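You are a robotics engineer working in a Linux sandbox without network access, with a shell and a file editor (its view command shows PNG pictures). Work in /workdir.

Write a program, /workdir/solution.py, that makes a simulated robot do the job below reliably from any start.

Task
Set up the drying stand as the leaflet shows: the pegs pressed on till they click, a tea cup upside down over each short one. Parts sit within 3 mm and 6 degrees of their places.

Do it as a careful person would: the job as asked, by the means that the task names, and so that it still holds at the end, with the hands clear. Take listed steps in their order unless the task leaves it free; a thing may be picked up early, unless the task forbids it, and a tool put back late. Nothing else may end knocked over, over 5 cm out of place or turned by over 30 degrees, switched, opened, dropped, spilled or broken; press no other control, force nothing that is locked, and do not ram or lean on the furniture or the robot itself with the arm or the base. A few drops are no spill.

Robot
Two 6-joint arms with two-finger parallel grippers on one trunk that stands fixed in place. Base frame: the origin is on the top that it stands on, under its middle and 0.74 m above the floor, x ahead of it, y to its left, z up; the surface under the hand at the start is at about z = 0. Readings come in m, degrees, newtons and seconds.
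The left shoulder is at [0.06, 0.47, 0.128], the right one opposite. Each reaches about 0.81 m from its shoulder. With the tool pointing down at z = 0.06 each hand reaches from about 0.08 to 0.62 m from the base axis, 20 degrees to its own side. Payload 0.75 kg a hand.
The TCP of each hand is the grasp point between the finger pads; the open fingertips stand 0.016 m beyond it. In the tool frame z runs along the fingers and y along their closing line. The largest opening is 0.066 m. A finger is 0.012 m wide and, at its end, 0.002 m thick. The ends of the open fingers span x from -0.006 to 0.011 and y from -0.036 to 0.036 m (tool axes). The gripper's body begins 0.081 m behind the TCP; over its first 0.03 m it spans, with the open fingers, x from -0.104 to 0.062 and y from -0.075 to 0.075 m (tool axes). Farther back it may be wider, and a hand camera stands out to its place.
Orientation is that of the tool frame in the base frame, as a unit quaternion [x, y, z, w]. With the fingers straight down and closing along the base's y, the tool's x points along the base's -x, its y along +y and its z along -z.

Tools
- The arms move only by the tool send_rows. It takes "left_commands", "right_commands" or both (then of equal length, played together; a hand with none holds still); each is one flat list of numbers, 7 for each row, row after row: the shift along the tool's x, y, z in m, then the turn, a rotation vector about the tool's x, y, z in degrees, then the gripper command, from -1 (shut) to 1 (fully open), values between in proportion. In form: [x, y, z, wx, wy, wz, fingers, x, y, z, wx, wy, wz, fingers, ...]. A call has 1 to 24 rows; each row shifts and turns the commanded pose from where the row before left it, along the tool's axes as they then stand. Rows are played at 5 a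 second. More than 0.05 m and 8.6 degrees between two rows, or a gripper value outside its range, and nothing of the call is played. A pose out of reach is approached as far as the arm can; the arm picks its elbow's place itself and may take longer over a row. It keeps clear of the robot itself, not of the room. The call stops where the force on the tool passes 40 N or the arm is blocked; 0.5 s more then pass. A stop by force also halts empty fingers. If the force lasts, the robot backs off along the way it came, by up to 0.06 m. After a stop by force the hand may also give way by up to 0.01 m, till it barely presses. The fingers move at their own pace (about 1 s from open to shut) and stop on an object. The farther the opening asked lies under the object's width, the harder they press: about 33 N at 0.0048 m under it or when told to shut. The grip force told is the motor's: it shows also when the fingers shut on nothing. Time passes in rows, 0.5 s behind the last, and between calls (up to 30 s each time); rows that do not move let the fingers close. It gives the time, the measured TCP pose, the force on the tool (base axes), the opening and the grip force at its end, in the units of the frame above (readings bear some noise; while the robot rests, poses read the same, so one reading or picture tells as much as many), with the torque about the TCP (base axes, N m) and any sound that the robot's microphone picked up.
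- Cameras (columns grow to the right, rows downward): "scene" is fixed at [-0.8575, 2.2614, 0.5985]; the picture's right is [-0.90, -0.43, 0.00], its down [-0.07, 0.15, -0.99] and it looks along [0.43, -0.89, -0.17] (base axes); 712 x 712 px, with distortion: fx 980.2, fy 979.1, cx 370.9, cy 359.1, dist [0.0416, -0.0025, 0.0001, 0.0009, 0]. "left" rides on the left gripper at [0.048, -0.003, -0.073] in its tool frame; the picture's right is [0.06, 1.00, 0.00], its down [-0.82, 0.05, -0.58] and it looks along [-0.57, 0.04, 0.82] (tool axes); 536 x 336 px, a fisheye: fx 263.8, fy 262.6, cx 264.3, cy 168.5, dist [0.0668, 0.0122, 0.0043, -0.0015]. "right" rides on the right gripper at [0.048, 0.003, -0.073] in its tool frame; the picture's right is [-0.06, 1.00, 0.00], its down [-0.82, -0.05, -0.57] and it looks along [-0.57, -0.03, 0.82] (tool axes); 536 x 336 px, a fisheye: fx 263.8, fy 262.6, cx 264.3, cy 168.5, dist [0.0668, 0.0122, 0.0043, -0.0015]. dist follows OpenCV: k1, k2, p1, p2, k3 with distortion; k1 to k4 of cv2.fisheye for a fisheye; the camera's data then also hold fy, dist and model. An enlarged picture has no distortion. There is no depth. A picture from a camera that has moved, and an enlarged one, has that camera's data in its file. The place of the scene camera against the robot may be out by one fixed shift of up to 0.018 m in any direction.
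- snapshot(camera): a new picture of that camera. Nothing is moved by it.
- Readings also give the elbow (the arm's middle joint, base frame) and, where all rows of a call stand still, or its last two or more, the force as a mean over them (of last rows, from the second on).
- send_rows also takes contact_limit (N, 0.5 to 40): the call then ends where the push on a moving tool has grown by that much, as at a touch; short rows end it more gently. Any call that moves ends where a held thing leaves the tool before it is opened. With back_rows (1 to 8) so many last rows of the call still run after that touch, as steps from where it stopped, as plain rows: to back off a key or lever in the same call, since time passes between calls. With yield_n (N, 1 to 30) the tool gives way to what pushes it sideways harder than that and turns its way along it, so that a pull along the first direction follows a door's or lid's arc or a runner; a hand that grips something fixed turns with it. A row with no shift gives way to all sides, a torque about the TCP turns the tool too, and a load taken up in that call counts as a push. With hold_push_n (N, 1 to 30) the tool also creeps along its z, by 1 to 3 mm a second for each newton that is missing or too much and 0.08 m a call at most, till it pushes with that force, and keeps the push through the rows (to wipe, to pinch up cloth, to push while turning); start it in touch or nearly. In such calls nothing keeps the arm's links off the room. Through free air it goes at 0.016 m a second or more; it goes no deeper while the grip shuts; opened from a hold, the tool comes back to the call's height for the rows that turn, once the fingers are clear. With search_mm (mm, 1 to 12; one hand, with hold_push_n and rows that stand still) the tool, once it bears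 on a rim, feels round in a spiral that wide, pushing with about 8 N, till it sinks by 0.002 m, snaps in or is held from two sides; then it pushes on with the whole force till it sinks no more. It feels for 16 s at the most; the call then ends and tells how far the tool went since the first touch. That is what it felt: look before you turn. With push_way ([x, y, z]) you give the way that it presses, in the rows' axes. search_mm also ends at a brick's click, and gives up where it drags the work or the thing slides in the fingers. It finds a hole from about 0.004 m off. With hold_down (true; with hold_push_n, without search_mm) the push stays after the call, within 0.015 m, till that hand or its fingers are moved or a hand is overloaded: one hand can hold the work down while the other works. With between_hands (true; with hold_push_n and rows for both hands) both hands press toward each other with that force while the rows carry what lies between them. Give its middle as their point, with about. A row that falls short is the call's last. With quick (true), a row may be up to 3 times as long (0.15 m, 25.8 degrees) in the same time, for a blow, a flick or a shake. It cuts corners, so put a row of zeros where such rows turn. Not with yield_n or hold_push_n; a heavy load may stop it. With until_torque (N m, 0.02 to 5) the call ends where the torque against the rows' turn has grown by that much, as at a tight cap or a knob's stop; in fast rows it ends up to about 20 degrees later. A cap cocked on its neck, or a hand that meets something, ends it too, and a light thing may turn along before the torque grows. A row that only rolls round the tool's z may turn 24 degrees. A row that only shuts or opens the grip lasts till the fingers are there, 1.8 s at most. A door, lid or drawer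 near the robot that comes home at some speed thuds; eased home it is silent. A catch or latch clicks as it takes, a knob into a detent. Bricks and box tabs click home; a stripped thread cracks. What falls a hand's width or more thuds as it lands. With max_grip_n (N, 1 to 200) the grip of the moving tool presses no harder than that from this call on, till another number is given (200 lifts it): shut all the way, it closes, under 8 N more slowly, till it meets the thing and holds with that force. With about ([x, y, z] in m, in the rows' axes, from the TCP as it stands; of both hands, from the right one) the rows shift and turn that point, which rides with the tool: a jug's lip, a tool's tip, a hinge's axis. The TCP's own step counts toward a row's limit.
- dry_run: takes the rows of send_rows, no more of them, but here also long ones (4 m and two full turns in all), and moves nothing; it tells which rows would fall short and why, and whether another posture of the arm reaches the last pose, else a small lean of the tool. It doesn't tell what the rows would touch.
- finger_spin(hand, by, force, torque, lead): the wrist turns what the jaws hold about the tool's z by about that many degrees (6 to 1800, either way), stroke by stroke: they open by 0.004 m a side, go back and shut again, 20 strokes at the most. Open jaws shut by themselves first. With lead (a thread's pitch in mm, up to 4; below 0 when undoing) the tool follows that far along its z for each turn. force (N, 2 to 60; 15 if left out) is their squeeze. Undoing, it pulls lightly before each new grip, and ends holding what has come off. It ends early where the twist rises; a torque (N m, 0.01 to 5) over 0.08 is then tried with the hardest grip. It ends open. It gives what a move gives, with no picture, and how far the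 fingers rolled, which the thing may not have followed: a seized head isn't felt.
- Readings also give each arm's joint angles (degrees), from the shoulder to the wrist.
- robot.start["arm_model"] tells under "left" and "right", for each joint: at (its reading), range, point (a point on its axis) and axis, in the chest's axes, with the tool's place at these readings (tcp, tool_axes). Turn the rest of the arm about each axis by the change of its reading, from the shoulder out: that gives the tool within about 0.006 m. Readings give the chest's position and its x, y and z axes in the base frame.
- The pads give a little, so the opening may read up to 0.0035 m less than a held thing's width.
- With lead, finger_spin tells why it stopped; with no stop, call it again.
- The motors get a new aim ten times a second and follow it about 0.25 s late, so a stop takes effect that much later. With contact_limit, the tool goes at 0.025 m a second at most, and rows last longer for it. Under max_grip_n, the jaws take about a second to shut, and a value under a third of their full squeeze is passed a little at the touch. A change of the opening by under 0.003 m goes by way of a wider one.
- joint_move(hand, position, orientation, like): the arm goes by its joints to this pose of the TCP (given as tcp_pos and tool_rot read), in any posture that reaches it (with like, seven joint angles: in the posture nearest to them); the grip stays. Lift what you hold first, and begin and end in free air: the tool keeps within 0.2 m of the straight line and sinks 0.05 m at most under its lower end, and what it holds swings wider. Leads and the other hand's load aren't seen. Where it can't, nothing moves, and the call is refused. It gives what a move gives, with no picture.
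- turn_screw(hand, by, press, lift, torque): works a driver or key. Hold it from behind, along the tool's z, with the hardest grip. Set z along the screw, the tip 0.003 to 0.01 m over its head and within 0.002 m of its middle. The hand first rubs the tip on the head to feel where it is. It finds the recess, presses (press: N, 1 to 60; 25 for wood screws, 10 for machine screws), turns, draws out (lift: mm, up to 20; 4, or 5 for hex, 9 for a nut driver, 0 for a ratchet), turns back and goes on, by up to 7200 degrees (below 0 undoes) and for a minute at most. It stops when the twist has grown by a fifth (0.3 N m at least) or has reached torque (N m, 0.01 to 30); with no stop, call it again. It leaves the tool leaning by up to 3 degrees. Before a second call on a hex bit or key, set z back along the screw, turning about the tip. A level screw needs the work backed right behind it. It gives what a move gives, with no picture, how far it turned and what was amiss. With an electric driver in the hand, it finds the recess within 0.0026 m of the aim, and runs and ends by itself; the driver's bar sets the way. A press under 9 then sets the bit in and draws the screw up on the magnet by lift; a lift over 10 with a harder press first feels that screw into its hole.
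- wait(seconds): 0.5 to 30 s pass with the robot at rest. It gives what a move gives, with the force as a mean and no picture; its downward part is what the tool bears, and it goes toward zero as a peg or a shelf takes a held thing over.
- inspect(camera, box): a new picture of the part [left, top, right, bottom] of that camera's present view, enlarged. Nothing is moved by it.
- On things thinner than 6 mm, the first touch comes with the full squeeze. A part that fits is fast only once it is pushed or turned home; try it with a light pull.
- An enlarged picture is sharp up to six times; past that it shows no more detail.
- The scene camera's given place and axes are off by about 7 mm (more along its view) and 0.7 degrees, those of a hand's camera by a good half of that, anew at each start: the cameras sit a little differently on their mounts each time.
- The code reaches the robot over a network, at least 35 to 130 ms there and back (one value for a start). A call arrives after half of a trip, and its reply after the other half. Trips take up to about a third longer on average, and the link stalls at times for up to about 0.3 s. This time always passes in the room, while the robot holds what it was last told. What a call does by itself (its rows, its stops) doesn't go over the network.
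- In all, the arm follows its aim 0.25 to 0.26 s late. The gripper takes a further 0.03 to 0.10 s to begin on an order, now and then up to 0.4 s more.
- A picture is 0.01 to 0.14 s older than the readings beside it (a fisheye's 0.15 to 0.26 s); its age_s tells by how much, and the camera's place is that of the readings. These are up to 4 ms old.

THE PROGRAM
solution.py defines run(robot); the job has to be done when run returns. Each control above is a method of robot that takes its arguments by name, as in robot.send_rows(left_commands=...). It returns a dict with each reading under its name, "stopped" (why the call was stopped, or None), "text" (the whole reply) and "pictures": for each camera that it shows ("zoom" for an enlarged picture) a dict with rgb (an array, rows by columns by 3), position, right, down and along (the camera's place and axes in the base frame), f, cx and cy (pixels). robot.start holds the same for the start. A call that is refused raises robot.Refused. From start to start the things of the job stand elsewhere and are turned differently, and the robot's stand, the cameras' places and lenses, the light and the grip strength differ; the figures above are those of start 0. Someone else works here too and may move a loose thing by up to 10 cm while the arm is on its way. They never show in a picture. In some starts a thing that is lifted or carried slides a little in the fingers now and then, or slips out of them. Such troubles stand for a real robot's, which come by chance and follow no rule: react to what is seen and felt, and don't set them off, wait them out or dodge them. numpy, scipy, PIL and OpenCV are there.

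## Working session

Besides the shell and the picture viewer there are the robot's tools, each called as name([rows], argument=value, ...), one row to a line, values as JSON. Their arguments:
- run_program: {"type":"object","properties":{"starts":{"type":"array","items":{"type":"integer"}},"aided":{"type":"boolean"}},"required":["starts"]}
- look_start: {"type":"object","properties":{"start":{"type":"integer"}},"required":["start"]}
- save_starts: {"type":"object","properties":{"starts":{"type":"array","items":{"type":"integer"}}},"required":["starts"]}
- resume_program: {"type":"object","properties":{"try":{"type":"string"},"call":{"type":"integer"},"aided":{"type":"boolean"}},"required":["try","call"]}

Start 0 reads:
time_s: 0.0
left_tcp_pos: [0.2903, -0.0041, 0.2147]
left_tool_rot: [0.001, 1.0, 0.007, -0.003]
left_contact_force: [-0.6, 2.6, -0.8]
left_wrist_torque: [-0.06, -0.01, -0.03]
left_grip_width: 0.066
left_gripper_force: 0.0
left_joint angles: [64.1, 44.6, 0.0, 22.9, 0.0, 113.4, 64.0]
left_elbow: [0.1711, 0.2424, 0.2983]
right_tcp_pos: [0.3549, -0.4005, 0.3203]
right_tool_rot: [-0.001, 1.0, -0.002, -0.004]
right_contact_force: [-0.9, -1.0, 0.3]
right_wrist_torque: [-0.02, 0.04, -0.02]
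right_grip_width: 0.0661
right_gripper_force: 0.0
right_joint angles: [13.3, -8.0, 0.0, 81.2, -0.1, 107.4, 13.1]
right_elbow: [0.079, -0.4668, 0.4349]
chest position: [-0.0001, 0.0, 0.1279]
chest axes: [[1.0, 0.0004, 0.0], [-0.0004, 1.0, 0.0], [0.0, 0.0, 1.0]]
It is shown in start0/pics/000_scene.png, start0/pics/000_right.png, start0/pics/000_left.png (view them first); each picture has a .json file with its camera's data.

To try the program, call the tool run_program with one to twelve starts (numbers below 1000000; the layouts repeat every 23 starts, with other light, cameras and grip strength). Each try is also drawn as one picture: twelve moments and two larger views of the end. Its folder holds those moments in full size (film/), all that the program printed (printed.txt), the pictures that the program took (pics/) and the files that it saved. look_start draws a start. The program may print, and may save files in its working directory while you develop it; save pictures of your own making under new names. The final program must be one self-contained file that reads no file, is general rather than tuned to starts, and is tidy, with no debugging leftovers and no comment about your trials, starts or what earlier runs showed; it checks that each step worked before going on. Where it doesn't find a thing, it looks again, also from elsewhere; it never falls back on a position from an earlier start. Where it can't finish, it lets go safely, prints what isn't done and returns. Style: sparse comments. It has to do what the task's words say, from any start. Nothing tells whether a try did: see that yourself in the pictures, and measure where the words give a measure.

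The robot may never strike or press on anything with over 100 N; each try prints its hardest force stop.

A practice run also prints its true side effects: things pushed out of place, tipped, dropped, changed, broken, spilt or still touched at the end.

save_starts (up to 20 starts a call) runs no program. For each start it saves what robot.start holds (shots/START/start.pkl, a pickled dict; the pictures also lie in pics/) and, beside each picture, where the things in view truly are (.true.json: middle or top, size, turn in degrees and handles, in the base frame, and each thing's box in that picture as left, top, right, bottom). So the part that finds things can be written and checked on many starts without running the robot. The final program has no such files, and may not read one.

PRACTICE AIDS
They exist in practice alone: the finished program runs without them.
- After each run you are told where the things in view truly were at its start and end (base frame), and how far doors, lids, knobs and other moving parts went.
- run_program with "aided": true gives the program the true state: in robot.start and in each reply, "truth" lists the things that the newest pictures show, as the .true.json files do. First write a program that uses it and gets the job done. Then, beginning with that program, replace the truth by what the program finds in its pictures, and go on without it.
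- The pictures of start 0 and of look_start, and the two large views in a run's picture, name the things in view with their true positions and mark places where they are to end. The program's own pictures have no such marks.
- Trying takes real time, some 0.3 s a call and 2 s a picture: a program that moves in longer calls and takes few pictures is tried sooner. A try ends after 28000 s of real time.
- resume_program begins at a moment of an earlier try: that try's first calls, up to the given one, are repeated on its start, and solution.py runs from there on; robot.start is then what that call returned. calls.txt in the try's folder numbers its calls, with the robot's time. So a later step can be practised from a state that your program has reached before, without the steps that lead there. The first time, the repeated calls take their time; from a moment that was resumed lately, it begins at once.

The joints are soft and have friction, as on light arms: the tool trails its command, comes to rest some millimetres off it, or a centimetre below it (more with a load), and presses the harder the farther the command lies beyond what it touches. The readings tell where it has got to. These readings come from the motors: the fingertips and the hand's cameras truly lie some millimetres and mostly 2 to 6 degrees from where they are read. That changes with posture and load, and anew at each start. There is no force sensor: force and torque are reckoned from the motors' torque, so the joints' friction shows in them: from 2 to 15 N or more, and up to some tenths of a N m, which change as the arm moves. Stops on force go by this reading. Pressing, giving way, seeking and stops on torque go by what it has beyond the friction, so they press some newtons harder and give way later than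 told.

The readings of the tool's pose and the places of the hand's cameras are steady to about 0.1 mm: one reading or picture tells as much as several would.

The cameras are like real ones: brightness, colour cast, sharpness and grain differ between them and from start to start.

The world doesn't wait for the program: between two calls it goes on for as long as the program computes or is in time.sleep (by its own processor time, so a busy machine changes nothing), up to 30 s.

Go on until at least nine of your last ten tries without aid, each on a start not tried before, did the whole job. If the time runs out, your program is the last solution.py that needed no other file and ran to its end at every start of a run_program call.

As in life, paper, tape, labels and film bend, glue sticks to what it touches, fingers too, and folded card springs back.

```bash
cd /workdir; ls -laR . | head -50; cat start0/pics/*.json; nproc; free -g; python3 -c "import sys, numpy, scipy, cv2, PIL; print(sys.version, numpy.__version__, scipy.__version__, cv2.__version__, PIL.__version__)"
```

```text
.:
total 16
drwxr-xr-x  4 agent agent 4096 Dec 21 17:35 .
drwxr-xr-x 22 root  root  4096 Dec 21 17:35 ..
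drwxr-xr-x  2 agent agent 4096 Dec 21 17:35 pics
drwxr-xr-x  3 agent agent 4096 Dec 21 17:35 start0

./pics:
total 8
drwxr-xr-x 2 agent agent 4096 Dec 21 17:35 .
drwxr-xr-x 4 agent agent 4096 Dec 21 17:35 ..

./start0:
total 12
drwxr-xr-x 3 agent agent 4096 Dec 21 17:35 .
drwxr-xr-x 4 agent agent 4096 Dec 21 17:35 ..
drwxr-xr-x 2 agent agent 4096 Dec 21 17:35 pics

./start0/pics:
total 944
drwxr-xr-x 2 agent agent   4096 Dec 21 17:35 .
drwxr-xr-x 3 agent agent   4096 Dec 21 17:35 ..
-rw-r--r-- 1 agent agent    275 Jan  1  1970 000_left.json
-rw-r--r-- 1 agent agent 217867 Jan  1  1970 000_left.png
-rw-r--r-- 1 agent agent    277 Jan  1  1970 000_right.json
-rw-r--r-- 1 agent agent 208866 Jan  1  1970 000_right.png
-rw-r--r-- 1 agent agent    275 Jan  1  1970 000_scene.json
-rw-r--r-- 1 agent agent 515336 Jan  1  1970 000_scene.png
{"position": [0.2426, -0.0084, 0.2888], "right": [-0.0583, 0.9982, 0.0151], "down": [0.8195, 0.0392, 0.5717], "along": [0.5701, 0.0458, -0.8203], "f": 263.8, "cx": 264.3, "cy": 168.5, "fy": 262.6, "dist": [0.0668, 0.0122, 0.0043, -0.0015], "model": "fisheye", "age_s": 0.186}{"position": [0.3077, -0.3976, 0.3938], "right": [0.0577, 0.9983, -0.0031], "down": [0.8212, -0.0456, 0.5688], "along": [0.5678, -0.0354, -0.8225], "f": 263.8, "cx": 264.3, "cy": 168.5, "fy": 262.6, "dist": [0.0668, 0.0122, 0.0043, -0.0015], "model": "fisheye", "age_s": 0.165}{"position": [-0.8575, 2.2614, 0.5985], "right": [-0.9019, -0.4319, 0.0], "down": [-0.0713, 0.149, -0.9863], "along": [0.426, -0.8895, -0.1652], "f": 980.2, "cx": 370.9, "cy": 359.1, "fy": 979.1, "dist": [0.0416, -0.0025, 0.0001, 0.0009, 0], "model": "radial", "age_s": 0.11}2
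               total        used        free      shared  buff/cache   available
Mem:               3           0           3           0           0           3
Swap:              0           0           0
3.13.15 (main, Aug  5 2026, 12:25:43) [GCC 15.3.0] 2.3.5 1.16.1 4.12.0 12.3.0
```

View /workdir/start0/pics/000_scene.png

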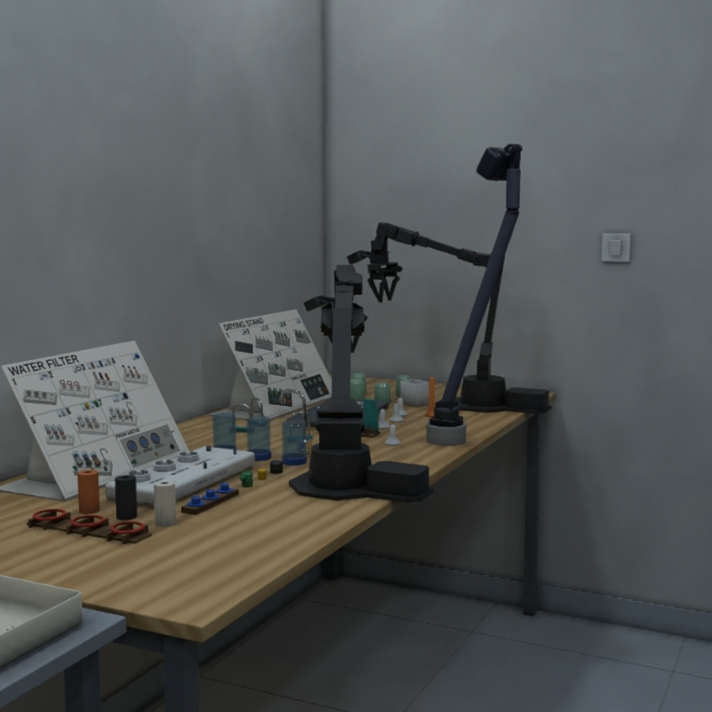

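View /workdir/start0/pics/000_right.png

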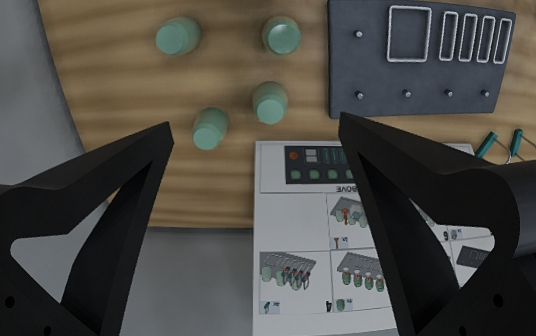

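View /workdir/start0/pics/000_left.png

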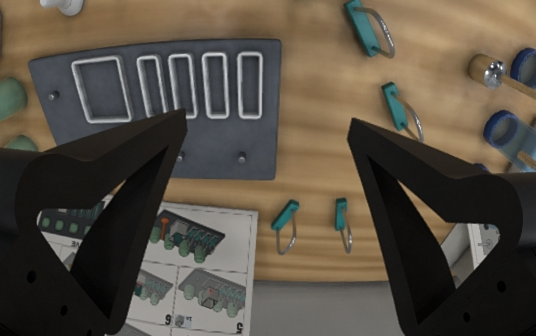

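look_start(start=0)

```text
time_s: 0.0
left_tcp_pos: [0.2903, -0.0041, 0.2147]
left_tool_rot: [0.001, 1.0, 0.007, -0.003]
left_contact_force: [-0.6, 2.6, -0.8]
left_wrist_torque: [-0.06, -0.01, -0.03]
left_grip_width: 0.066
left_gripper_force: 0.0
left_joint angles: [64.1, 44.6, 0.0, 22.9, 0.0, 113.4, 64.0]
left_elbow: [0.1711, 0.2424, 0.2983]
right_tcp_pos: [0.3549, -0.4005, 0.3203]
right_tool_rot: [-0.001, 1.0, -0.002, -0.004]
right_contact_force: [-0.9, -1.0, 0.3]
right_wrist_torque: [-0.02, 0.04, -0.02]
right_grip_width: 0.0661
right_gripper_force: 0.0
right_joint angles: [13.3, -8.0, 0.0, 81.2, -0.1, 107.4, 13.1]
right_elbow: [0.079, -0.4668, 0.4349]
chest position: [-0.0001, 0.0, 0.1279]
chest axes: [[1.0, 0.0004, 0.0], [-0.0004, 1.0, 0.0], [0.0, 0.0, 1.0]]
pictures: runs/001_start0/pics/000_scene.png, runs/001_start0/pics/000_right.png, runs/001_start0/pics/000_left.png
```

save_starts(starts=[0,1,2,3,4,5,6,7,8,9,10,11])

```text
shots/0: start.pkl, 
shots/1: start.pkl, pics/000_scene.true.json, pics/000_right.true.json, pics/000_left.true.json
shots/2: start.pkl, 
shots/3: start.pkl, 
shots/4: start.pkl, 
shots/5: start.pkl, 
shots/6: start.pkl, 
shots/7: start.pkl, pics/000_scene.true.json, pics/000_right.true.json, pics/000_left.true.json
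shots/8: start.pkl, 
shots/9: start.pkl, pics/000_scene.true.json, pics/000_right.true.json, pics/000_left.true.json
shots/10: start.pkl, 
shots/11: start.pkl, 
```

```bash
cd /workdir; find shots runs -type f | head -100; for f in shots/1/pics/*.true.json; do echo $f; cat $f; echo; done
```

```text
shots/3/start.pkl
shots/3/pics/000_scene.png
shots/3/pics/000_left.json
shots/3/pics/000_left.png
shots/3/pics/000_scene.json
shots/3/pics/000_right.png
shots/3/pics/000_right.json
shots/8/start.pkl
shots/8/pics/000_scene.png
shots/8/pics/000_left.json
shots/8/pics/000_left.png
shots/8/pics/000_scene.json
shots/8/pics/000_right.png
shots/8/pics/000_right.json
shots/5/start.pkl
shots/5/pics/000_scene.png
shots/5/pics/000_left.json
shots/5/pics/000_left.png
shots/5/pics/000_scene.json
shots/5/pics/000_right.png
shots/5/pics/000_right.json
shots/9/start.pkl
shots/9/pics/000_scene.png
shots/9/pics/000_left.json
shots/9/pics/000_left.png
shots/9/pics/000_scene.json
shots/9/pics/000_scene.true.json
shots/9/pics/000_right.true.json
shots/9/pics/000_right.png
shots/9/pics/000_left.true.json
shots/9/pics/000_right.json
shots/2/start.pkl
shots/2/pics/000_scene.png
shots/2/pics/000_left.json
shots/2/pics/000_left.png
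shots/2/pics/000_scene.json
shots/2/pics/000_right.png
shots/2/pics/000_right.json
shots/11/start.pkl
shots/11/pics/000_scene.png
shots/11/pics/000_left.json
shots/11/pics/000_left.png
shots/11/pics/000_scene.json
shots/11/pics/000_right.png
shots/11/pics/000_right.json
shots/6/start.pkl
shots/6/pics/000_scene.png
shots/6/pics/000_left.json
shots/6/pics/000_left.png
shots/6/pics/000_scene.json
shots/6/pics/000_right.png
shots/6/pics/000_right.json
shots/7/start.pkl
shots/7/pics/000_scene.png
shots/7/pics/000_left.json
shots/7/pics/000_left.png
shots/7/pics/000_scene.json
shots/7/pics/000_scene.true.json
shots/7/pics/000_right.true.json
shots/7/pics/000_right.png
shots/7/pics/000_left.true.json
shots/7/pics/000_right.json
shots/0/start.pkl
shots/0/pics/000_scene.png
shots/0/pics/000_left.json
shots/0/pics/000_left.png
shots/0/pics/000_scene.json
shots/0/pics/000_right.png
shots/0/pics/000_right.json
shots/10/start.pkl
shots/10/pics/000_scene.png
shots/10/pics/000_left.json
shots/10/pics/000_left.png
shots/10/pics/000_scene.json
shots/10/pics/000_right.png
shots/10/pics/000_right.json
shots/4/start.pkl
shots/4/pics/000_scene.png
shots/4/pics/000_left.json
shots/4/pics/000_left.png
shots/4/pics/000_scene.json
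shots/4/pics/000_right.png
shots/4/pics/000_right.json
shots/1/start.pkl
shots/1/pics/000_scene.png
shots/1/pics/000_left.json
shots/1/pics/000_left.png
shots/1/pics/000_scene.json
shots/1/pics/000_scene.true.json
shots/1/pics/000_right.true.json
shots/1/pics/000_right.png
shots/1/pics/000_left.true.json
shots/1/pics/000_right.json
runs/001_start0/pics/000_scene.png
runs/001_start0/pics/000_left.json
runs/001_start0/pics/000_left.png
runs/001_start0/pics/000_scene.json
runs/001_start0/pics/000_right.png
runs/001_start0/pics/000_right.json
shots/1/pics/000_left.true.json
{"time_s": 0.0, "things": [{"name": "stone slab", "centre": [0.387, -0.123, 0.016], "size": [0.32, 0.18, 0.032], "yaw": -89.0, "tilt": 0, "foot_top_z": [0.0, 0.032], "box": [-65, -38, 49, 110]}, {"name": "small tea cup", "centre": [0.332, -0.367, 0.03], "size": [0.054, 0.053, 0.06], "yaw": 104.0, "tilt": 180, "foot_top_z": [0.0, 0.06]}, {"name": "saucer hoop", "centre": [0.406, 0.25, 0.038], "size": [0.016, 0.064, 0.075], "yaw": -92.0, "tilt": 0, "foot_top_z": [0.0, 0.075], "box": [81, 24, 127, 75]}, {"name": "small tea cup", "centre": [0.277, -0.48, 0.03], "size": [0.054, 0.053, 0.06], "yaw": 100.0, "tilt": 180, "foot_top_z": [0.0, 0.06]}, {"name": "saucer hoop", "centre": [0.331, 0.108, 0.038], "size": [0.016, 0.064, 0.075], "yaw": -70.0, "tilt": 0, "foot_top_z": [0.0, 0.075], "box": [-14, -29, 60, 42]}, {"name": "small tea cup", "centre": [0.49, -0.359, 0.03], "size": [0.054, 0.053, 0.06], "yaw": 73.0, "tilt": 180, "foot_top_z": [0.0, 0.06]}, {"name": "saucer hoop", "centre": [0.575, 0.157, 0.038], "size": [0.016, 0.064, 0.075], "yaw": -110.0, "tilt": 0, "foot_top_z": [0.0, 0.075]}, {"name": "small tea cup", "centre": [0.446, -0.438, 0.03], "size": [0.054, 0.053, 0.06], "yaw": 87.0, "tilt": 180, "foot_top_z":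 [0.0, 0.06]}, {"name": "saucer hoop", "centre": [0.43, 0.073, 0.038], "size": [0.016, 0.064, 0.075], "yaw": -105.0, "tilt": 0, "foot_top_z": [0.0, 0.075], "box": [-6, 44, 41, 93]}, {"name": "spoon holder", "centre": [0.308, -0.579, 0.035], "size": [0.056, 0.07, 0.07], "yaw": -42.0, "tilt": 0, "foot_top_z": [0.0, 0.07]}, {"name": "teal divider", "centre": [0.25, 0.166, 0.05], "size": [0.003, 0.049, 0.088], "yaw": -54.0, "tilt": 0, "foot_top_z": [0.006, 0.094], "box": [-17, -107, 92, -11]}, {"name": "short peg", "centre": [0.178, 0.008, 0.024], "size": [0.039, 0.039, 0.048], "yaw": -89.0, "tilt": 0, "foot_top_z": [0.0, 0.048], "box": [-19, -95, 4, -64]}, {"name": "short peg", "centre": [0.237, -0.203, 0.024], "size": [0.039, 0.039, 0.048], "yaw": 98.0, "tilt": 0, "foot_top_z": [0.0, 0.048]}, {"name": "short peg", "centre": [0.12, -0.168, 0.024], "size": [0.039, 0.039, 0.048], "yaw": 40.0, "tilt": 0, "foot_top_z": [0.0, 0.048]}, {"name": "short peg", "centre": [0.222, 0.078, 0.024], "size": [0.039, 0.039, 0.048], "yaw": 51.0, "tilt": 0, "foot_top_z": [0.0, 0.048], "box": [-23, -91, 39, -31]}, {"name": "tall flask peg", "centre": [0.081, -0.325, 0.055], "size": [0.039, 0.039, 0.11], "yaw": -109.0, "tilt": 0, "foot_top_z": [0.0, 0.11]}]}
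shots/1/pics/000_right.true.json
{"time_s": 0.0, "things": [{"name": "stone slab", "centre": [0.387, -0.123, 0.016], "size": [0.32, 0.18, 0.032], "yaw": -89.0, "tilt": 0, "foot_top_z": [0.0, 0.032], "box": [333, 28, 534, 160]}, {"name": "small tea cup", "centre": [0.332, -0.367, 0.03], "size": [0.054, 0.053, 0.06], "yaw": 104.0, "tilt": 180, "foot_top_z": [0.0, 0.06], "box": [268, 46, 309, 94]}, {"name": "saucer hoop", "centre": [0.406, 0.25, 0.038], "size": [0.016, 0.064, 0.075], "yaw": -92.0, "tilt": 0, "foot_top_z": [0.0, 0.075], "box": [553, 103, 592, 145]}, {"name": "small tea cup", "centre": [0.277, -0.48, 0.03], "size": [0.054, 0.053, 0.06], "yaw": 100.0, "tilt": 180, "foot_top_z": [0.0, 0.06], "box": [172, 11, 222, 58]}, {"name": "saucer hoop", "centre": [0.331, 0.108, 0.038], "size": [0.016, 0.064, 0.075], "yaw": -70.0, "tilt": 0, "foot_top_z": [0.0, 0.075], "box": [528, 60, 572, 109]}, {"name": "small tea cup", "centre": [0.49, -0.359, 0.03], "size": [0.054, 0.053, 0.06], "yaw": 73.0, "tilt": 180, "foot_top_z": [0.0, 0.06], "box": [276, 144, 309, 189]}, {"name": "saucer hoop", "centre": [0.575, 0.157, 0.038], "size": [0.016, 0.064, 0.075], "yaw": -110.0, "tilt": 0, "foot_top_z": [0.0, 0.075], "box": [512, 170, 522, 183]}, {"name": "small tea cup", "centre": [0.446, -0.438, 0.03], "size": [0.054, 0.053, 0.06], "yaw": 87.0, "tilt": 180, "foot_top_z": [0.0, 0.06], "box": [226, 123, 261, 168]}, {"name": "saucer hoop", "centre": [0.43, 0.073, 0.038], "size": [0.016, 0.064, 0.075], "yaw": -105.0, "tilt": 0, "foot_top_z": [0.0, 0.075], "box": [495, 109, 538, 155]}, {"name": "spoon holder", "centre": [0.308, -0.579, 0.035], "size": [0.056, 0.07, 0.07], "yaw": -42.0, "tilt": 0, "foot_top_z": [0.0, 0.07], "box": [85, 30, 168, 110]}, {"name": "teal divider", "centre": [0.25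, 0.166, 0.05], "size": [0.003, 0.049, 0.088], "yaw": -54.0, "tilt": 0, "foot_top_z": [0.006, 0.094], "box": [570, 31, 587, 62]}, {"name": "short peg", "centre": [0.178, 0.008, 0.024], "size": [0.039, 0.039, 0.048], "yaw": -89.0, "tilt": 0, "foot_top_z": [0.0, 0.048], "box": [509, -36, 560, 12]}, {"name": "short peg", "centre": [0.237, -0.203, 0.024], "size": [0.039, 0.039, 0.048], "yaw": 98.0, "tilt": 0, "foot_top_z": [0.0, 0.048], "box": [390, -17, 432, 19]}, {"name": "short peg", "centre": [0.12, -0.168, 0.024], "size": [0.039, 0.039, 0.048], "yaw": 40.0, "tilt": 0, "foot_top_z": [0.0, 0.048], "box": [415, -108, 476, -56]}, {"name": "short peg", "centre": [0.222, 0.078, 0.024], "size": [0.039, 0.039, 0.048], "yaw": 51.0, "tilt": 0, "foot_top_z": [0.0, 0.048], "box": [533, 2, 576, 44]}, {"name": "tall flask peg", "centre": [0.081, -0.325, 0.055], "size": [0.039, 0.039, 0.11], "yaw": -109.0, "tilt": 0, "foot_top_z": [0.0, 0.11], "box": [297, -162, 352, -110]}]}
shots/1/pics/000_scene.true.json
{"time_s": 0.0, "things": [{"name": "stone slab", "centre": [0.387, -0.123, 0.016], "size": [0.32, 0.18, 0.032], "yaw": -89.0, "tilt": 0, "foot_top_z": [0.0, 0.032], "box": [322, 393, 485, 450]}, {"name": "small tea cup", "centre": [0.332, -0.367, 0.03], "size": [0.054, 0.053, 0.06], "yaw": 104.0, "tilt": 180, "foot_top_z": [0.0, 0.06], "box": [481, 377, 505, 407]}, {"name": "saucer hoop", "centre": [0.406, 0.25, 0.038], "size": [0.016, 0.064, 0.075], "yaw": -92.0, "tilt": 0, "foot_top_z": [0.0, 0.075]}, {"name": "small tea cup", "centre": [0.277, -0.48, 0.03], "size": [0.054, 0.053, 0.06], "yaw": 100.0, "tilt": 180, "foot_top_z": [0.0, 0.06], "box": [526, 373, 551, 402]}, {"name": "saucer hoop", "centre": [0.331, 0.108, 0.038], "size": [0.016, 0.064, 0.075], "yaw": -70.0, "tilt":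 0, "foot_top_z": [0.0, 0.075], "box": [328, 416, 357, 458]}, {"name": "small tea cup", "centre": [0.49, -0.359, 0.03], "size": [0.054, 0.053, 0.06], "yaw": 73.0, "tilt": 180, "foot_top_z": [0.0, 0.06], "box": [426, 369, 447, 396]}, {"name": "saucer hoop", "centre": [0.575, 0.157, 0.038], "size": [0.016, 0.064, 0.075], "yaw": -110.0, "tilt": 0, "foot_top_z": [0.0, 0.075]}, {"name": "small tea cup", "centre": [0.446, -0.438, 0.03], "size": [0.054, 0.053, 0.06], "yaw": 87.0, "tilt": 180, "foot_top_z": [0.0, 0.06], "box": [458, 367, 480, 394]}, {"name": "saucer hoop", "centre": [0.43, 0.073, 0.038], "size": [0.016, 0.064, 0.075], "yaw": -105.0, "tilt": 0, "foot_top_z": [0.0, 0.075], "box": [312, 401, 332, 446]}, {"name": "spoon holder", "centre": [0.308, -0.579, 0.035], "size": [0.056, 0.07, 0.07], "yaw": -42.0, "tilt": 0, "foot_top_z": [0.0, 0.07], "box": [529, 362, 564, 392]}, {"name": "teal divider", "centre": [0.25, 0.166, 0.05], "size": [0.003, 0.049, 0.088], "yaw": -54.0, "tilt": 0, "foot_top_z": [0.006, 0.094], "box": [339, 422, 371, 479]}, {"name": "short peg", "centre": [0.178, 0.008, 0.024], "size": [0.039, 0.039, 0.048], "yaw": -89.0, "tilt": 0, "foot_top_z": [0.0, 0.048], "box": [442, 437, 466, 469]}, {"name": "short peg", "centre": [0.237, -0.203, 0.024], "size": [0.039, 0.039, 0.048], "yaw": 98.0, "tilt": 0, "foot_top_z": [0.0, 0.048], "box": [481, 405, 501, 432]}, {"name": "short peg", "centre": [0.12, -0.168, 0.024], "size": [0.039, 0.039, 0.048], "yaw": 40.0, "tilt": 0, "foot_top_z": [0.0, 0.048], "box": [527, 421, 544, 451]}, {"name": "short peg", "centre": [0.222, 0.078, 0.024], "size": [0.039, 0.039, 0.048], "yaw": 51.0, "tilt": 0, "foot_top_z": [0.0, 0.048], "box": [394, 441, 418, 475]}, {"name": "tall flask peg", "centre": [0.081, -0.325, 0.055], "size":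 [0.039, 0.039, 0.11], "yaw": -109.0, "tilt": 0, "foot_top_z": [0.0, 0.11], "box": [586, 380, 606, 435]}]}
```

View /workdir/runs/001_start0/pics/000_scene.png

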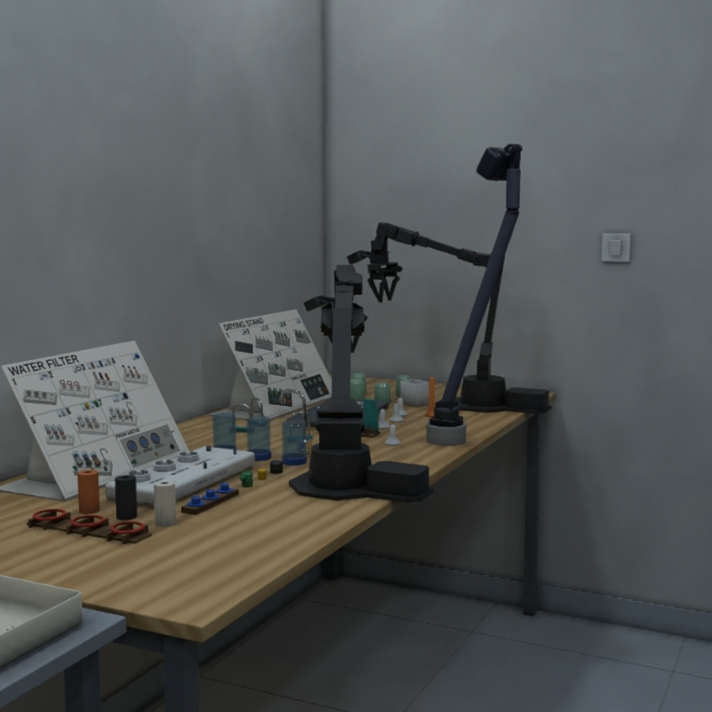

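```bash
cd /workdir; mkdir -p tmp; cat > montage.py <<'E'
import sys, cv2, numpy as np
def montage(paths, out, cols=3, scale=1.0, labels=None):
    ims=[cv2.imread(p) if isinstance(p,str) else p for p in paths]
    h=max(i.shape[0] for i in ims); w=max(i.shape[1] for i in ims)
    rows=(len(ims)+cols-1)//cols
    M=np.zeros((rows*h,cols*w,3),np.uint8)
    for k,i in enumerate(ims):
        i=i.copy()
        if labels is not None: cv2.putText(i,str(labels[k]),(4,16),0,0.5,(0,255,255),1)
        M[k//cols*h:k//cols*h+i.shape[0],k%cols*w:k%cols*w+i.shape[1]]=i
    if scale!=1: M=cv2.resize(M,None,fx=scale,fy=scale,interpolation=cv2.INTER_AREA if scale<1 else cv2.INTER_CUBIC)
    cv2.imwrite(out,M)
if __name__=='__main__':
    out=sys.argv[1]; cols=int(sys.argv[2]); sc=float(sys.argv[3]); p=sys.argv[4:]
    montage(p,out,cols,sc,[x.split('/')[-1][:-4] for x in p])
E
python3 - <<'E'
import sys; sys.path.insert(0,'/workdir')
from montage import montage
montage([f'shots/{i}/pics/000_scene.png' for i in range(12)],'tmp/m_scene.png',4,0.65,list(range(12)))
montage([f'shots/{i}/pics/000_{c}.png' for i in range(6) for c in ('right','left')],'tmp/m_hand.png',4,0.9,[i for i in range(6) for c in 'ab'])
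import pickle
s=pickle.load(open('shots/1/start.pkl','rb'))
for k,v in s.items():
    if k=='pictures':
        for c,p in v.items(): print(c,{a:(b if a!='rgb' else b.shape) for a,b in p.items()})
    else: print(k,':',v)
E
```

```text
stopped : None
text : time_s: 0.0
left_tcp_pos: [0.397, 0.4706, 0.2958]
left_tool_rot: [0.0, 1.0, 0.0, -0.004]
left_contact_force: [-0.2, -0.3, 0.8]
left_wrist_torque: [0.02, 0.02, -0.02]
left_grip_width: 0.0662
left_gripper_force: 0.0
left_joint angles: [-0.1, -2.6, 0.0, 80.1, 0.0, 103.0, -0.2]
left_elbow: [0.1066, 0.4723, 0.4316]
right_tcp_pos: [0.2848, -0.4018, 0.2996]
right_tool_rot: [-0.002, 1.0, -0.003, -0.003]
right_contact_force: [0.3, -0.2, 0.1]
right_wrist_torque: [0.0, 0.04, 0.03]
right_grip_width: 0.0662
right_gripper_force: 0.1
right_joint angles: [17.0, -21.6, 0.0, 98.0, -0.1, 104.1, 16.7]
right_elbow: [0.0056, -0.4875, 0.4308]
chest position: [0.0001, 0.0001, 0.1281]
chest axes: [[1.0, 0.0, 0.0], [0.0, 1.0, 0.0], [0.0, 0.0, 1.0]]
time_s : 0.0
left_tcp_pos : [0.397, 0.4706, 0.2958]
left_tool_rot : [0.0, 1.0, 0.0, -0.004]
left_contact_force : [-0.2, -0.3, 0.8]
left_wrist_torque : [0.02, 0.02, -0.02]
left_grip_width : 0.0662
left_gripper_force : 0.0
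left_joint angles : [-0.1, -2.6, 0.0, 80.1, 0.0, 103.0, -0.2]
left_elbow : [0.1066, 0.4723, 0.4316]
right_tcp_pos : [0.2848, -0.4018, 0.2996]
right_tool_rot : [-0.002, 1.0, -0.003, -0.003]
right_contact_force : [0.3, -0.2, 0.1]
right_wrist_torque : [0.0, 0.04, 0.03]
right_grip_width : 0.0662
right_gripper_force : 0.1
right_joint angles : [17.0, -21.6, 0.0, 98.0, -0.1, 104.1, 16.7]
right_elbow : [0.0056, -0.4875, 0.4308]
chest position : [0.0001, 0.0001, 0.1281]
chest axes : [[1.0, 0.0, 0.0], [0.0, 1.0, 0.0], [0.0, 0.0, 1.0]]
scene {'position': array([-0.2984,  0.7033,  0.3458]), 'right': array([-0.7277, -0.6859,  0.    ]), 'down': array([-0.1263,  0.134 , -0.9829]), 'along': array([ 0.6742, -0.7153, -0.1841]), 'f': 541.8, 'cx': 370.9, 'cy': 359.1, 'fy': 541.2, 'dist': array([ 0.0416, -0.0025,  0.0001,  0.0009,  0.    ]), 'model': 'radial', 'age_s': 0.106, 'rgb': (712, 712, 3)}
right {'position': array([ 0.2376, -0.3989,  0.373 ]), 'right': array([ 0.0578,  0.9983, -0.0043]), 'down': array([ 0.8205, -0.0451,  0.5699]), 'along': array([ 0.5688, -0.0365, -0.8217]), 'f': 263.8, 'cx': 264.3, 'cy': 168.5, 'fy': 262.6, 'dist': array([ 0.0668,  0.0122,  0.0043, -0.0015]), 'model': 'fisheye', 'age_s': 0.255, 'rgb': (336, 536, 3)}
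left {'position': array([0.349 , 0.4677, 0.3699]), 'right': array([-5.870e-02,  9.983e-01,  5.000e-04]), 'down': array([0.8216, 0.048 , 0.568 ]), 'along': array([ 0.567 ,  0.0338, -0.823 ]), 'f': 263.8, 'cx': 264.3, 'cy': 168.5, 'fy': 262.6, 'dist': array([ 0.0668,  0.0122,  0.0043, -0.0015]), 'model': 'fisheye', 'age_s': 0.239, 'rgb': (336, 536, 3)}
arm_model : {'left': {'at': [-0.11, -2.59, 0.0, 80.1, 0.02, 103.03, -0.15], 'range': [[-175.0, 175.0], [-104.0, 70.0], [0.0, 0.0], [2.0, 178.0], [-175.0, 175.0], [-105.0, 126.0], [-175.0, 175.0]], 'point': [[0.06, 0.47, -0.048], [0.06, 0.47, 0.0], [0.06, 0.47, 0.0], [0.1059, 0.4701, 0.3024], [0.3012, 0.4705, 0.3457], [0.3988, 0.4707, 0.3673], [0.3978, 0.4706, 0.2626]], 'axis': [[0.0, 0.0, -1.0], [-0.0019, 1.0, 0.0], [0.0, 0.0, 0.0], [-0.0019, 1.0, 0.0], [-0.9763, -0.0019, -0.2164], [-0.0019, 1.0, -0.0003], [0.0094, 0.0004, 1.0]], 'slides': [False, False, False, False, False, False, False], 'tcp': [0.397, 0.4706, 0.1676], 'tool_axes': [[-1.0, 0.0, 0.0086], [0.0, 1.0, -0.0004], [-0.0086, -0.0004, -1.0]]}, 'right': {'at': [16.97, -21.59, 0.0, 98.0, -0.13, 104.05, 16.69], 'range': [[-175.0, 175.0], [-104.0, 70.0], [0.0, 0.0], [2.0, 178.0], [-175.0, 175.0], [-105.0, 126.0], [-175.0, 175.0]], 'point': [[0.06, -0.47, -0.048], [0.06, -0.47, 0.0], [0.06, -0.47, 0.0], [0.0074, -0.4861, 0.3009], [0.1933, -0.4293, 0.3479], [0.2863, -0.401, 0.3714], [0.2855, -0.4014, 0.2666]], 'axis': [[0.0, 0.0, 1.0], [-0.2919, 0.9565, 0.0], [0.0, 0.0, 0.0], [-0.2919, 0.9565, 0.0], [0.9297, 0.2837, 0.2349], [-0.2913, 0.9566, -0.0023], [-0.0071, -0.0045, -1.0]], 'slides': [False, False, False, False, False, False, False], 'tcp': [0.2849, -0.4019, 0.1716], 'tool_axes': [[-1.0, -0.0034, 0.0063], [-0.0035, 1.0, -0.0045], [-0.0063, -0.0045, -1.0]]}}
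```

View /workdir/tmp/m_scene.png

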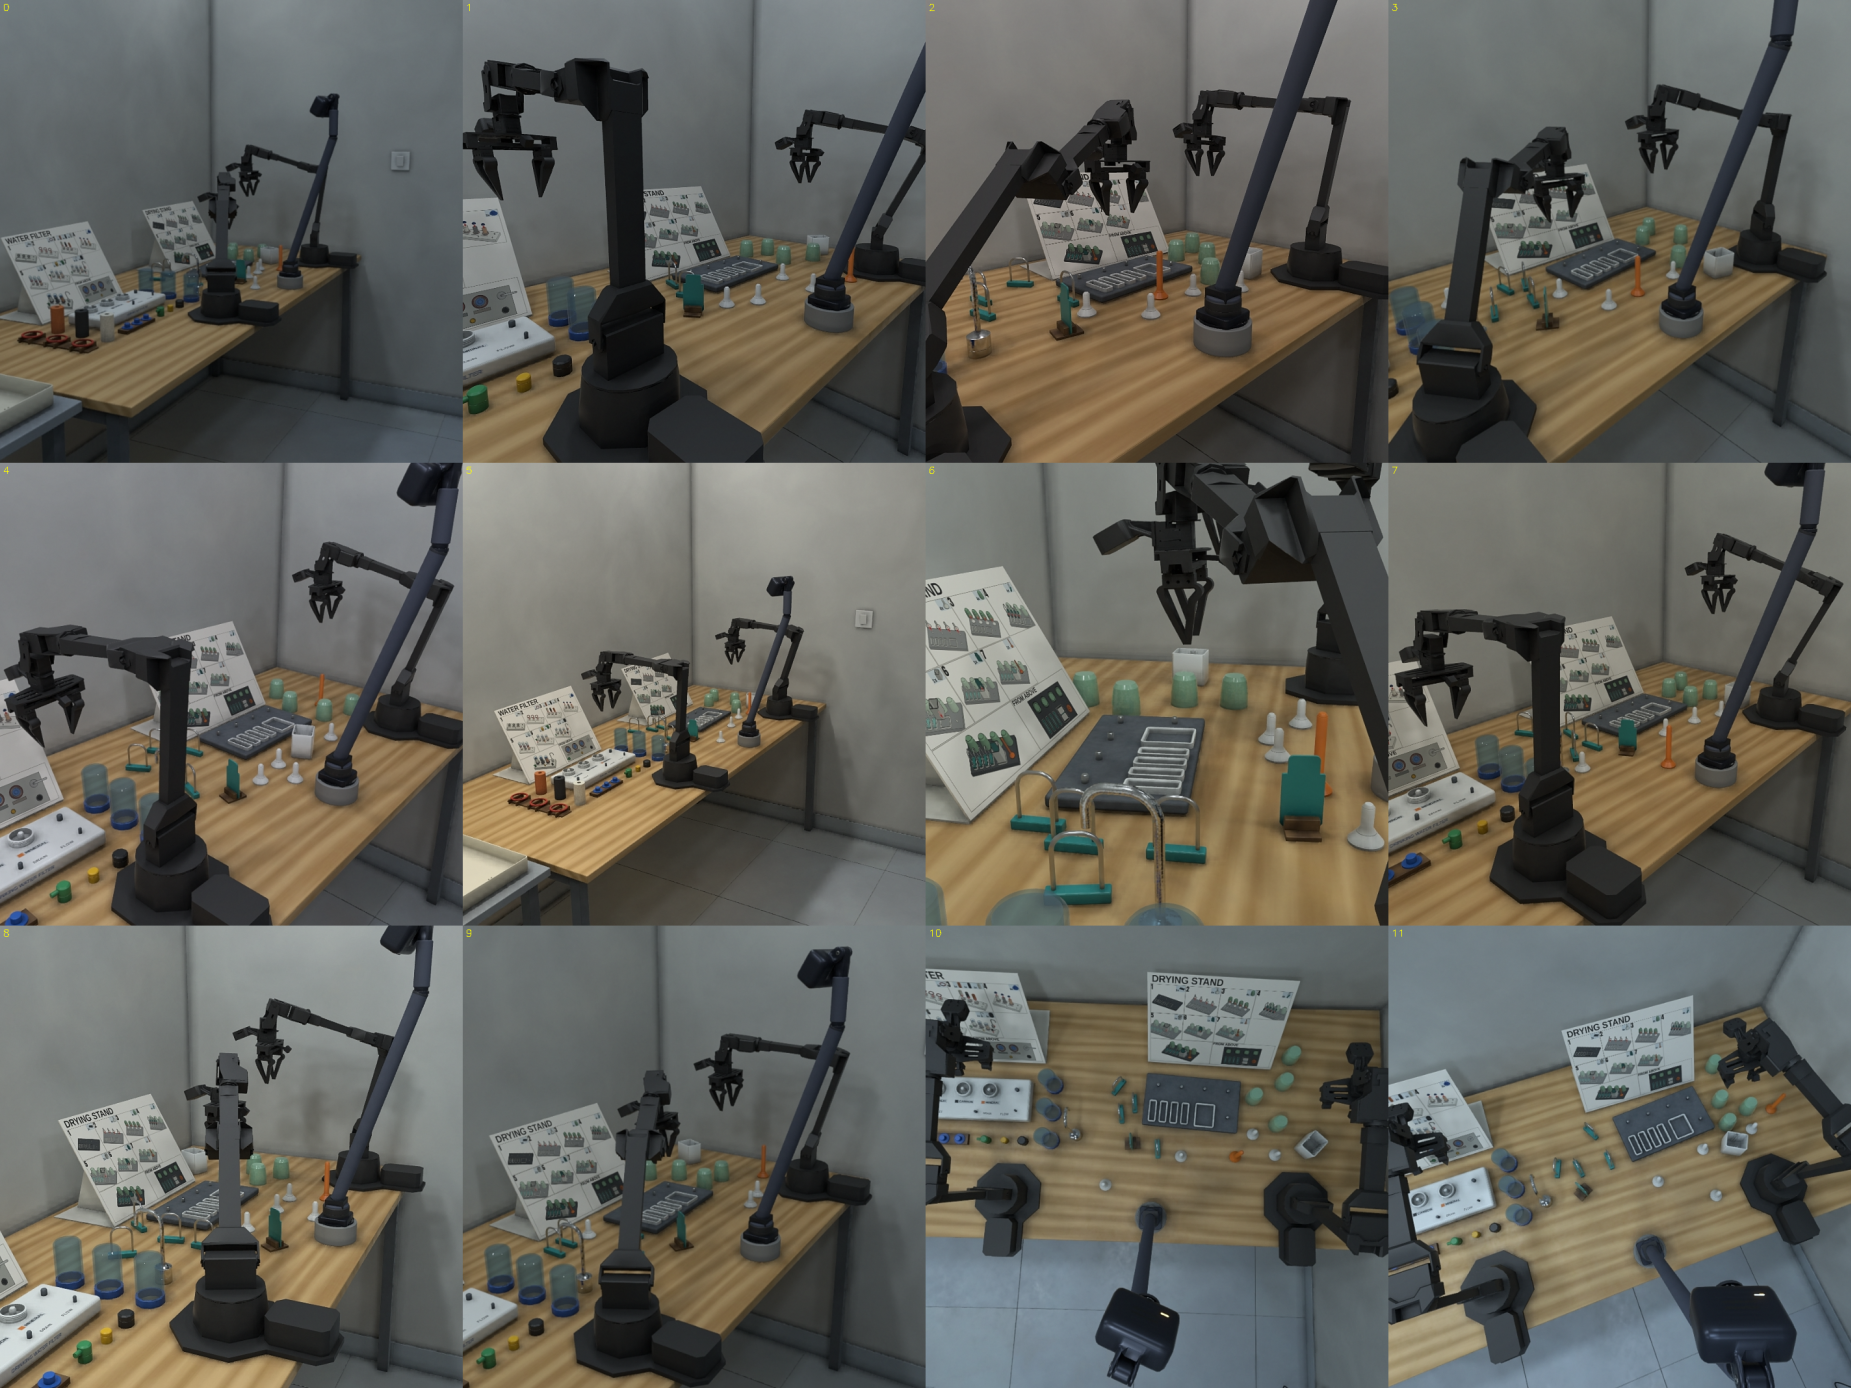

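View /workdir/tmp/m_hand.png

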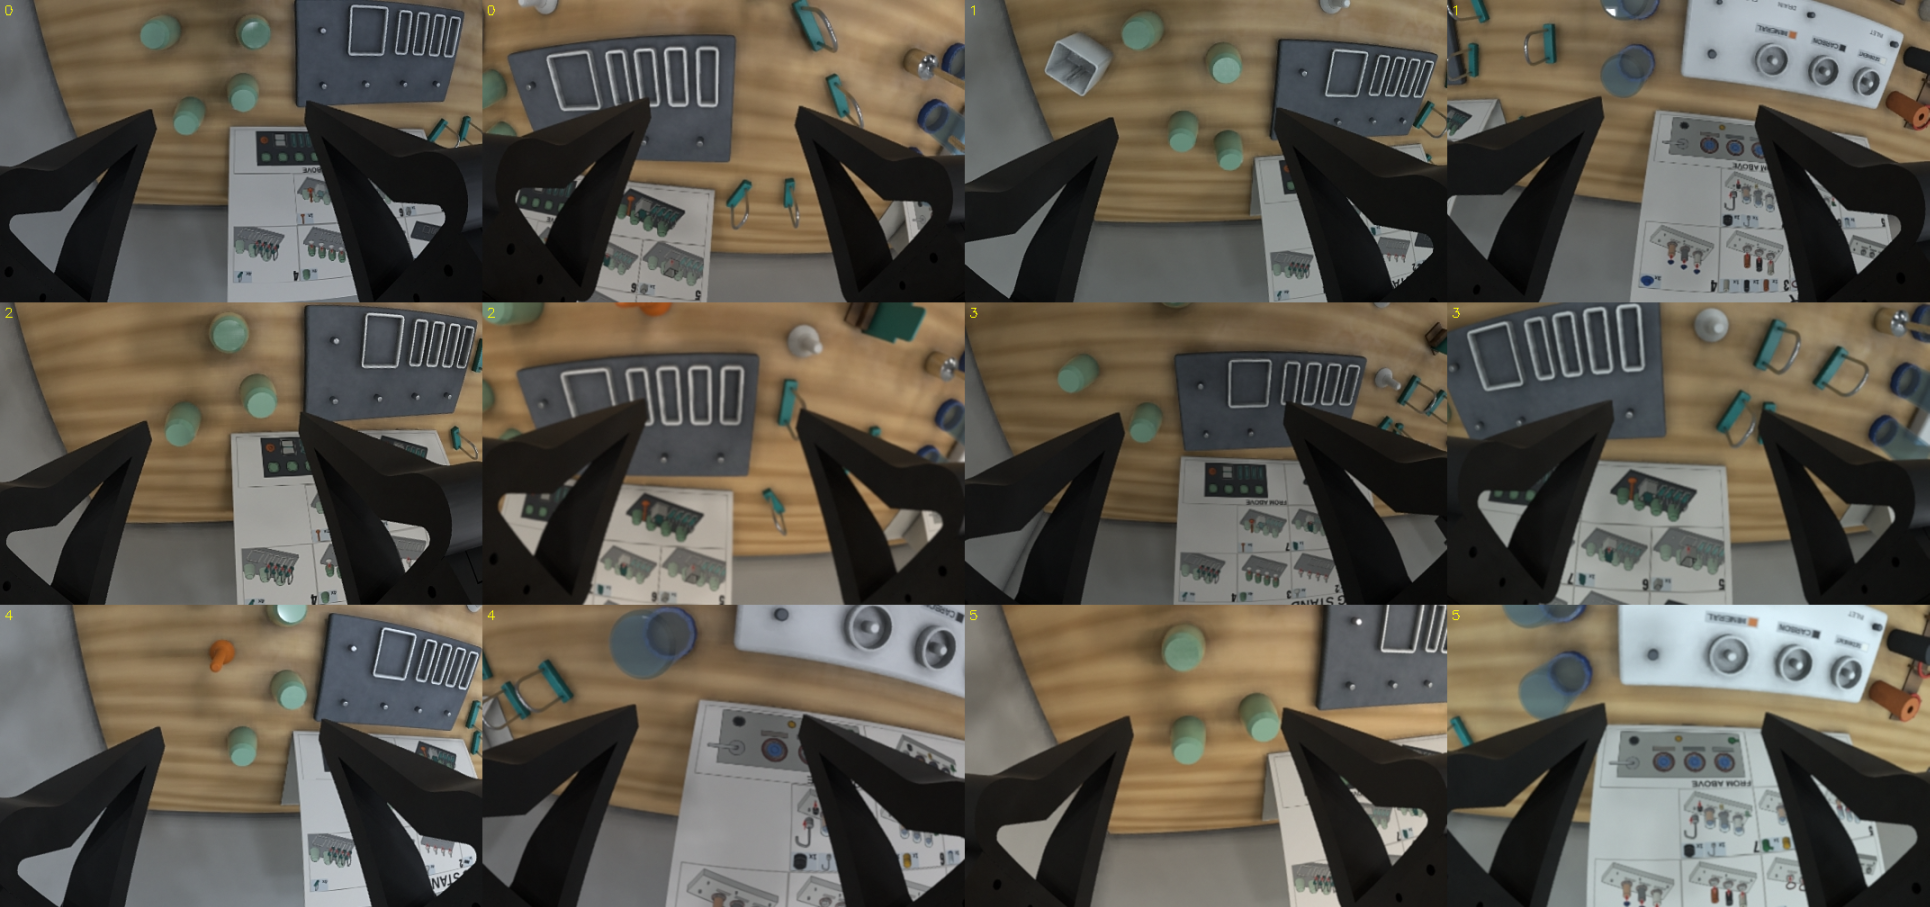

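```bash
cd /workdir; cat > solution.py <<'E'
import numpy as np
def run(robot):
    s=robot.start
    print(s.keys())
    for t in s.get('truth',[]): print(t)
    r=robot.inspect(camera='scene',box=[335,60,585,230])
    print(r['text'])
    print({k:v for k,v in r['pictures']['zoom'].items() if k!='rgb'}, r['pictures']['zoom']['rgb'].shape)
    for b in ([340,80,460,160],[450,85,580,165],[340,130,460,220],[440,140,570,230],[330,220,490,330],[290,250,450,420],[470,170,630,380]):
        r=robot.inspect(camera='scene',box=b)
    r=robot.snapshot(camera='right')
    print(r['text'])
    r=robot.inspect(camera='right',box=[150,0,400,200])
    print({k:v for k,v in r['pictures']['zoom'].items() if k!='rgb'}, r['pictures']['zoom']['rgb'].shape)
E
```

```text
(no output)
```

run_program(starts=[10], aided=true)

```text
start 10: the program ran to its end; ended at 1 s after 10 calls; force stops 0; side effects: none; picture: runs/003_start10/film.png
truly, at the start (base frame, m): 
truly, at the end (base frame, m): 
dict_keys(['stopped', 'text', 'time_s', 'left_tcp_pos', 'left_tool_rot', 'left_contact_force', 'left_wrist_torque', 'left_grip_width', 'left_gripper_force', 'left_joint angles', 'left_elbow', 'right_tcp_pos', 'right_tool_rot', 'right_contact_force', 'right_wrist_torque', 'right_grip_width', 'right_gripper_force', 'right_joint angles', 'right_elbow', 'chest position', 'chest axes', 'truth', 'pictures', 'arm_model'])
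2.87 times; it has an f, cx and cy of its own
{'position': array([ 0.0439, -0.0441,  1.1929]), 'right': array([ 0.0396, -0.9992,  0.    ]), 'down': array([-0.9905, -0.0392, -0.1317]), 'along': array([ 0.1316,  0.0052, -0.9913]), 'f': 1588.6, 'cx': 102.8, 'cy': 964.9, 'age_s': 0.039} (712, 712, 3)
taken
{'position': array([ 0.2722, -0.4851,  0.3435]), 'right': array([0.0601, 0.9982, 0.    ]), 'down': array([ 0.8224, -0.0495,  0.5668]), 'along': array([ 0.5658, -0.0341, -0.8239]), 'f': 470.0, 'cx': 241.6, 'cy': 420.8, 'age_s': 0.195} (536, 536, 3)
```

save_starts(starts=[12,13,14,15,16,17,18,19,20,21,22])

```text
shots/12: start.pkl, pics/000_scene.true.json, pics/000_right.true.json, pics/000_left.true.json
shots/13: start.pkl, 
shots/14: start.pkl, 
shots/15: start.pkl, 
shots/16: start.pkl, 
shots/17: start.pkl, 
shots/18: start.pkl, 
shots/19: start.pkl, 
shots/20: start.pkl, 
shots/21: start.pkl, 
shots/22: start.pkl, 
```

```bash
cd /workdir; ls -R runs/003_start10; cat runs/003_start10/calls.txt; python3 montage.py tmp/a.png 2 1 runs/003_start10/pics/00[1-4]*zoom.png;  python3 montage.py tmp/b.png 2 1 runs/003_start10/pics/00[5-8]*zoom.png
```

```text
runs/003_start10:
calls.txt
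film
film.png
pics
printed.txt
solution.py

runs/003_start10/film:
00_0s.png
01_0s.png
02_0s.png
03_0s.png
04_0s.png
05_0s.png
06_1s.png
07_1s.png
08_1s.png
09_1s.png
10_1s.png
11_1s.png

runs/003_start10/pics:
000_left.json
000_left.png
000_right.json
000_right.png
000_scene.json
000_scene.png
001_zoom.json
001_zoom.png
002_zoom.json
002_zoom.png
003_zoom.json
003_zoom.png
004_zoom.json
004_zoom.png
005_zoom.json
005_zoom.png
006_zoom.json
006_zoom.png
007_zoom.json
007_zoom.png
008_zoom.json
008_zoom.png
009_right.json
009_right.png
010_zoom.json
010_zoom.png
1 0.1 s inspect
2 0.1 s inspect
3 0.2 s inspect
4 0.3 s inspect
5 0.4 s inspect
6 0.5 s inspect
7 0.5 s inspect
8 0.6 s inspect
9 0.7 s snapshot
10 0.8 s inspect
```

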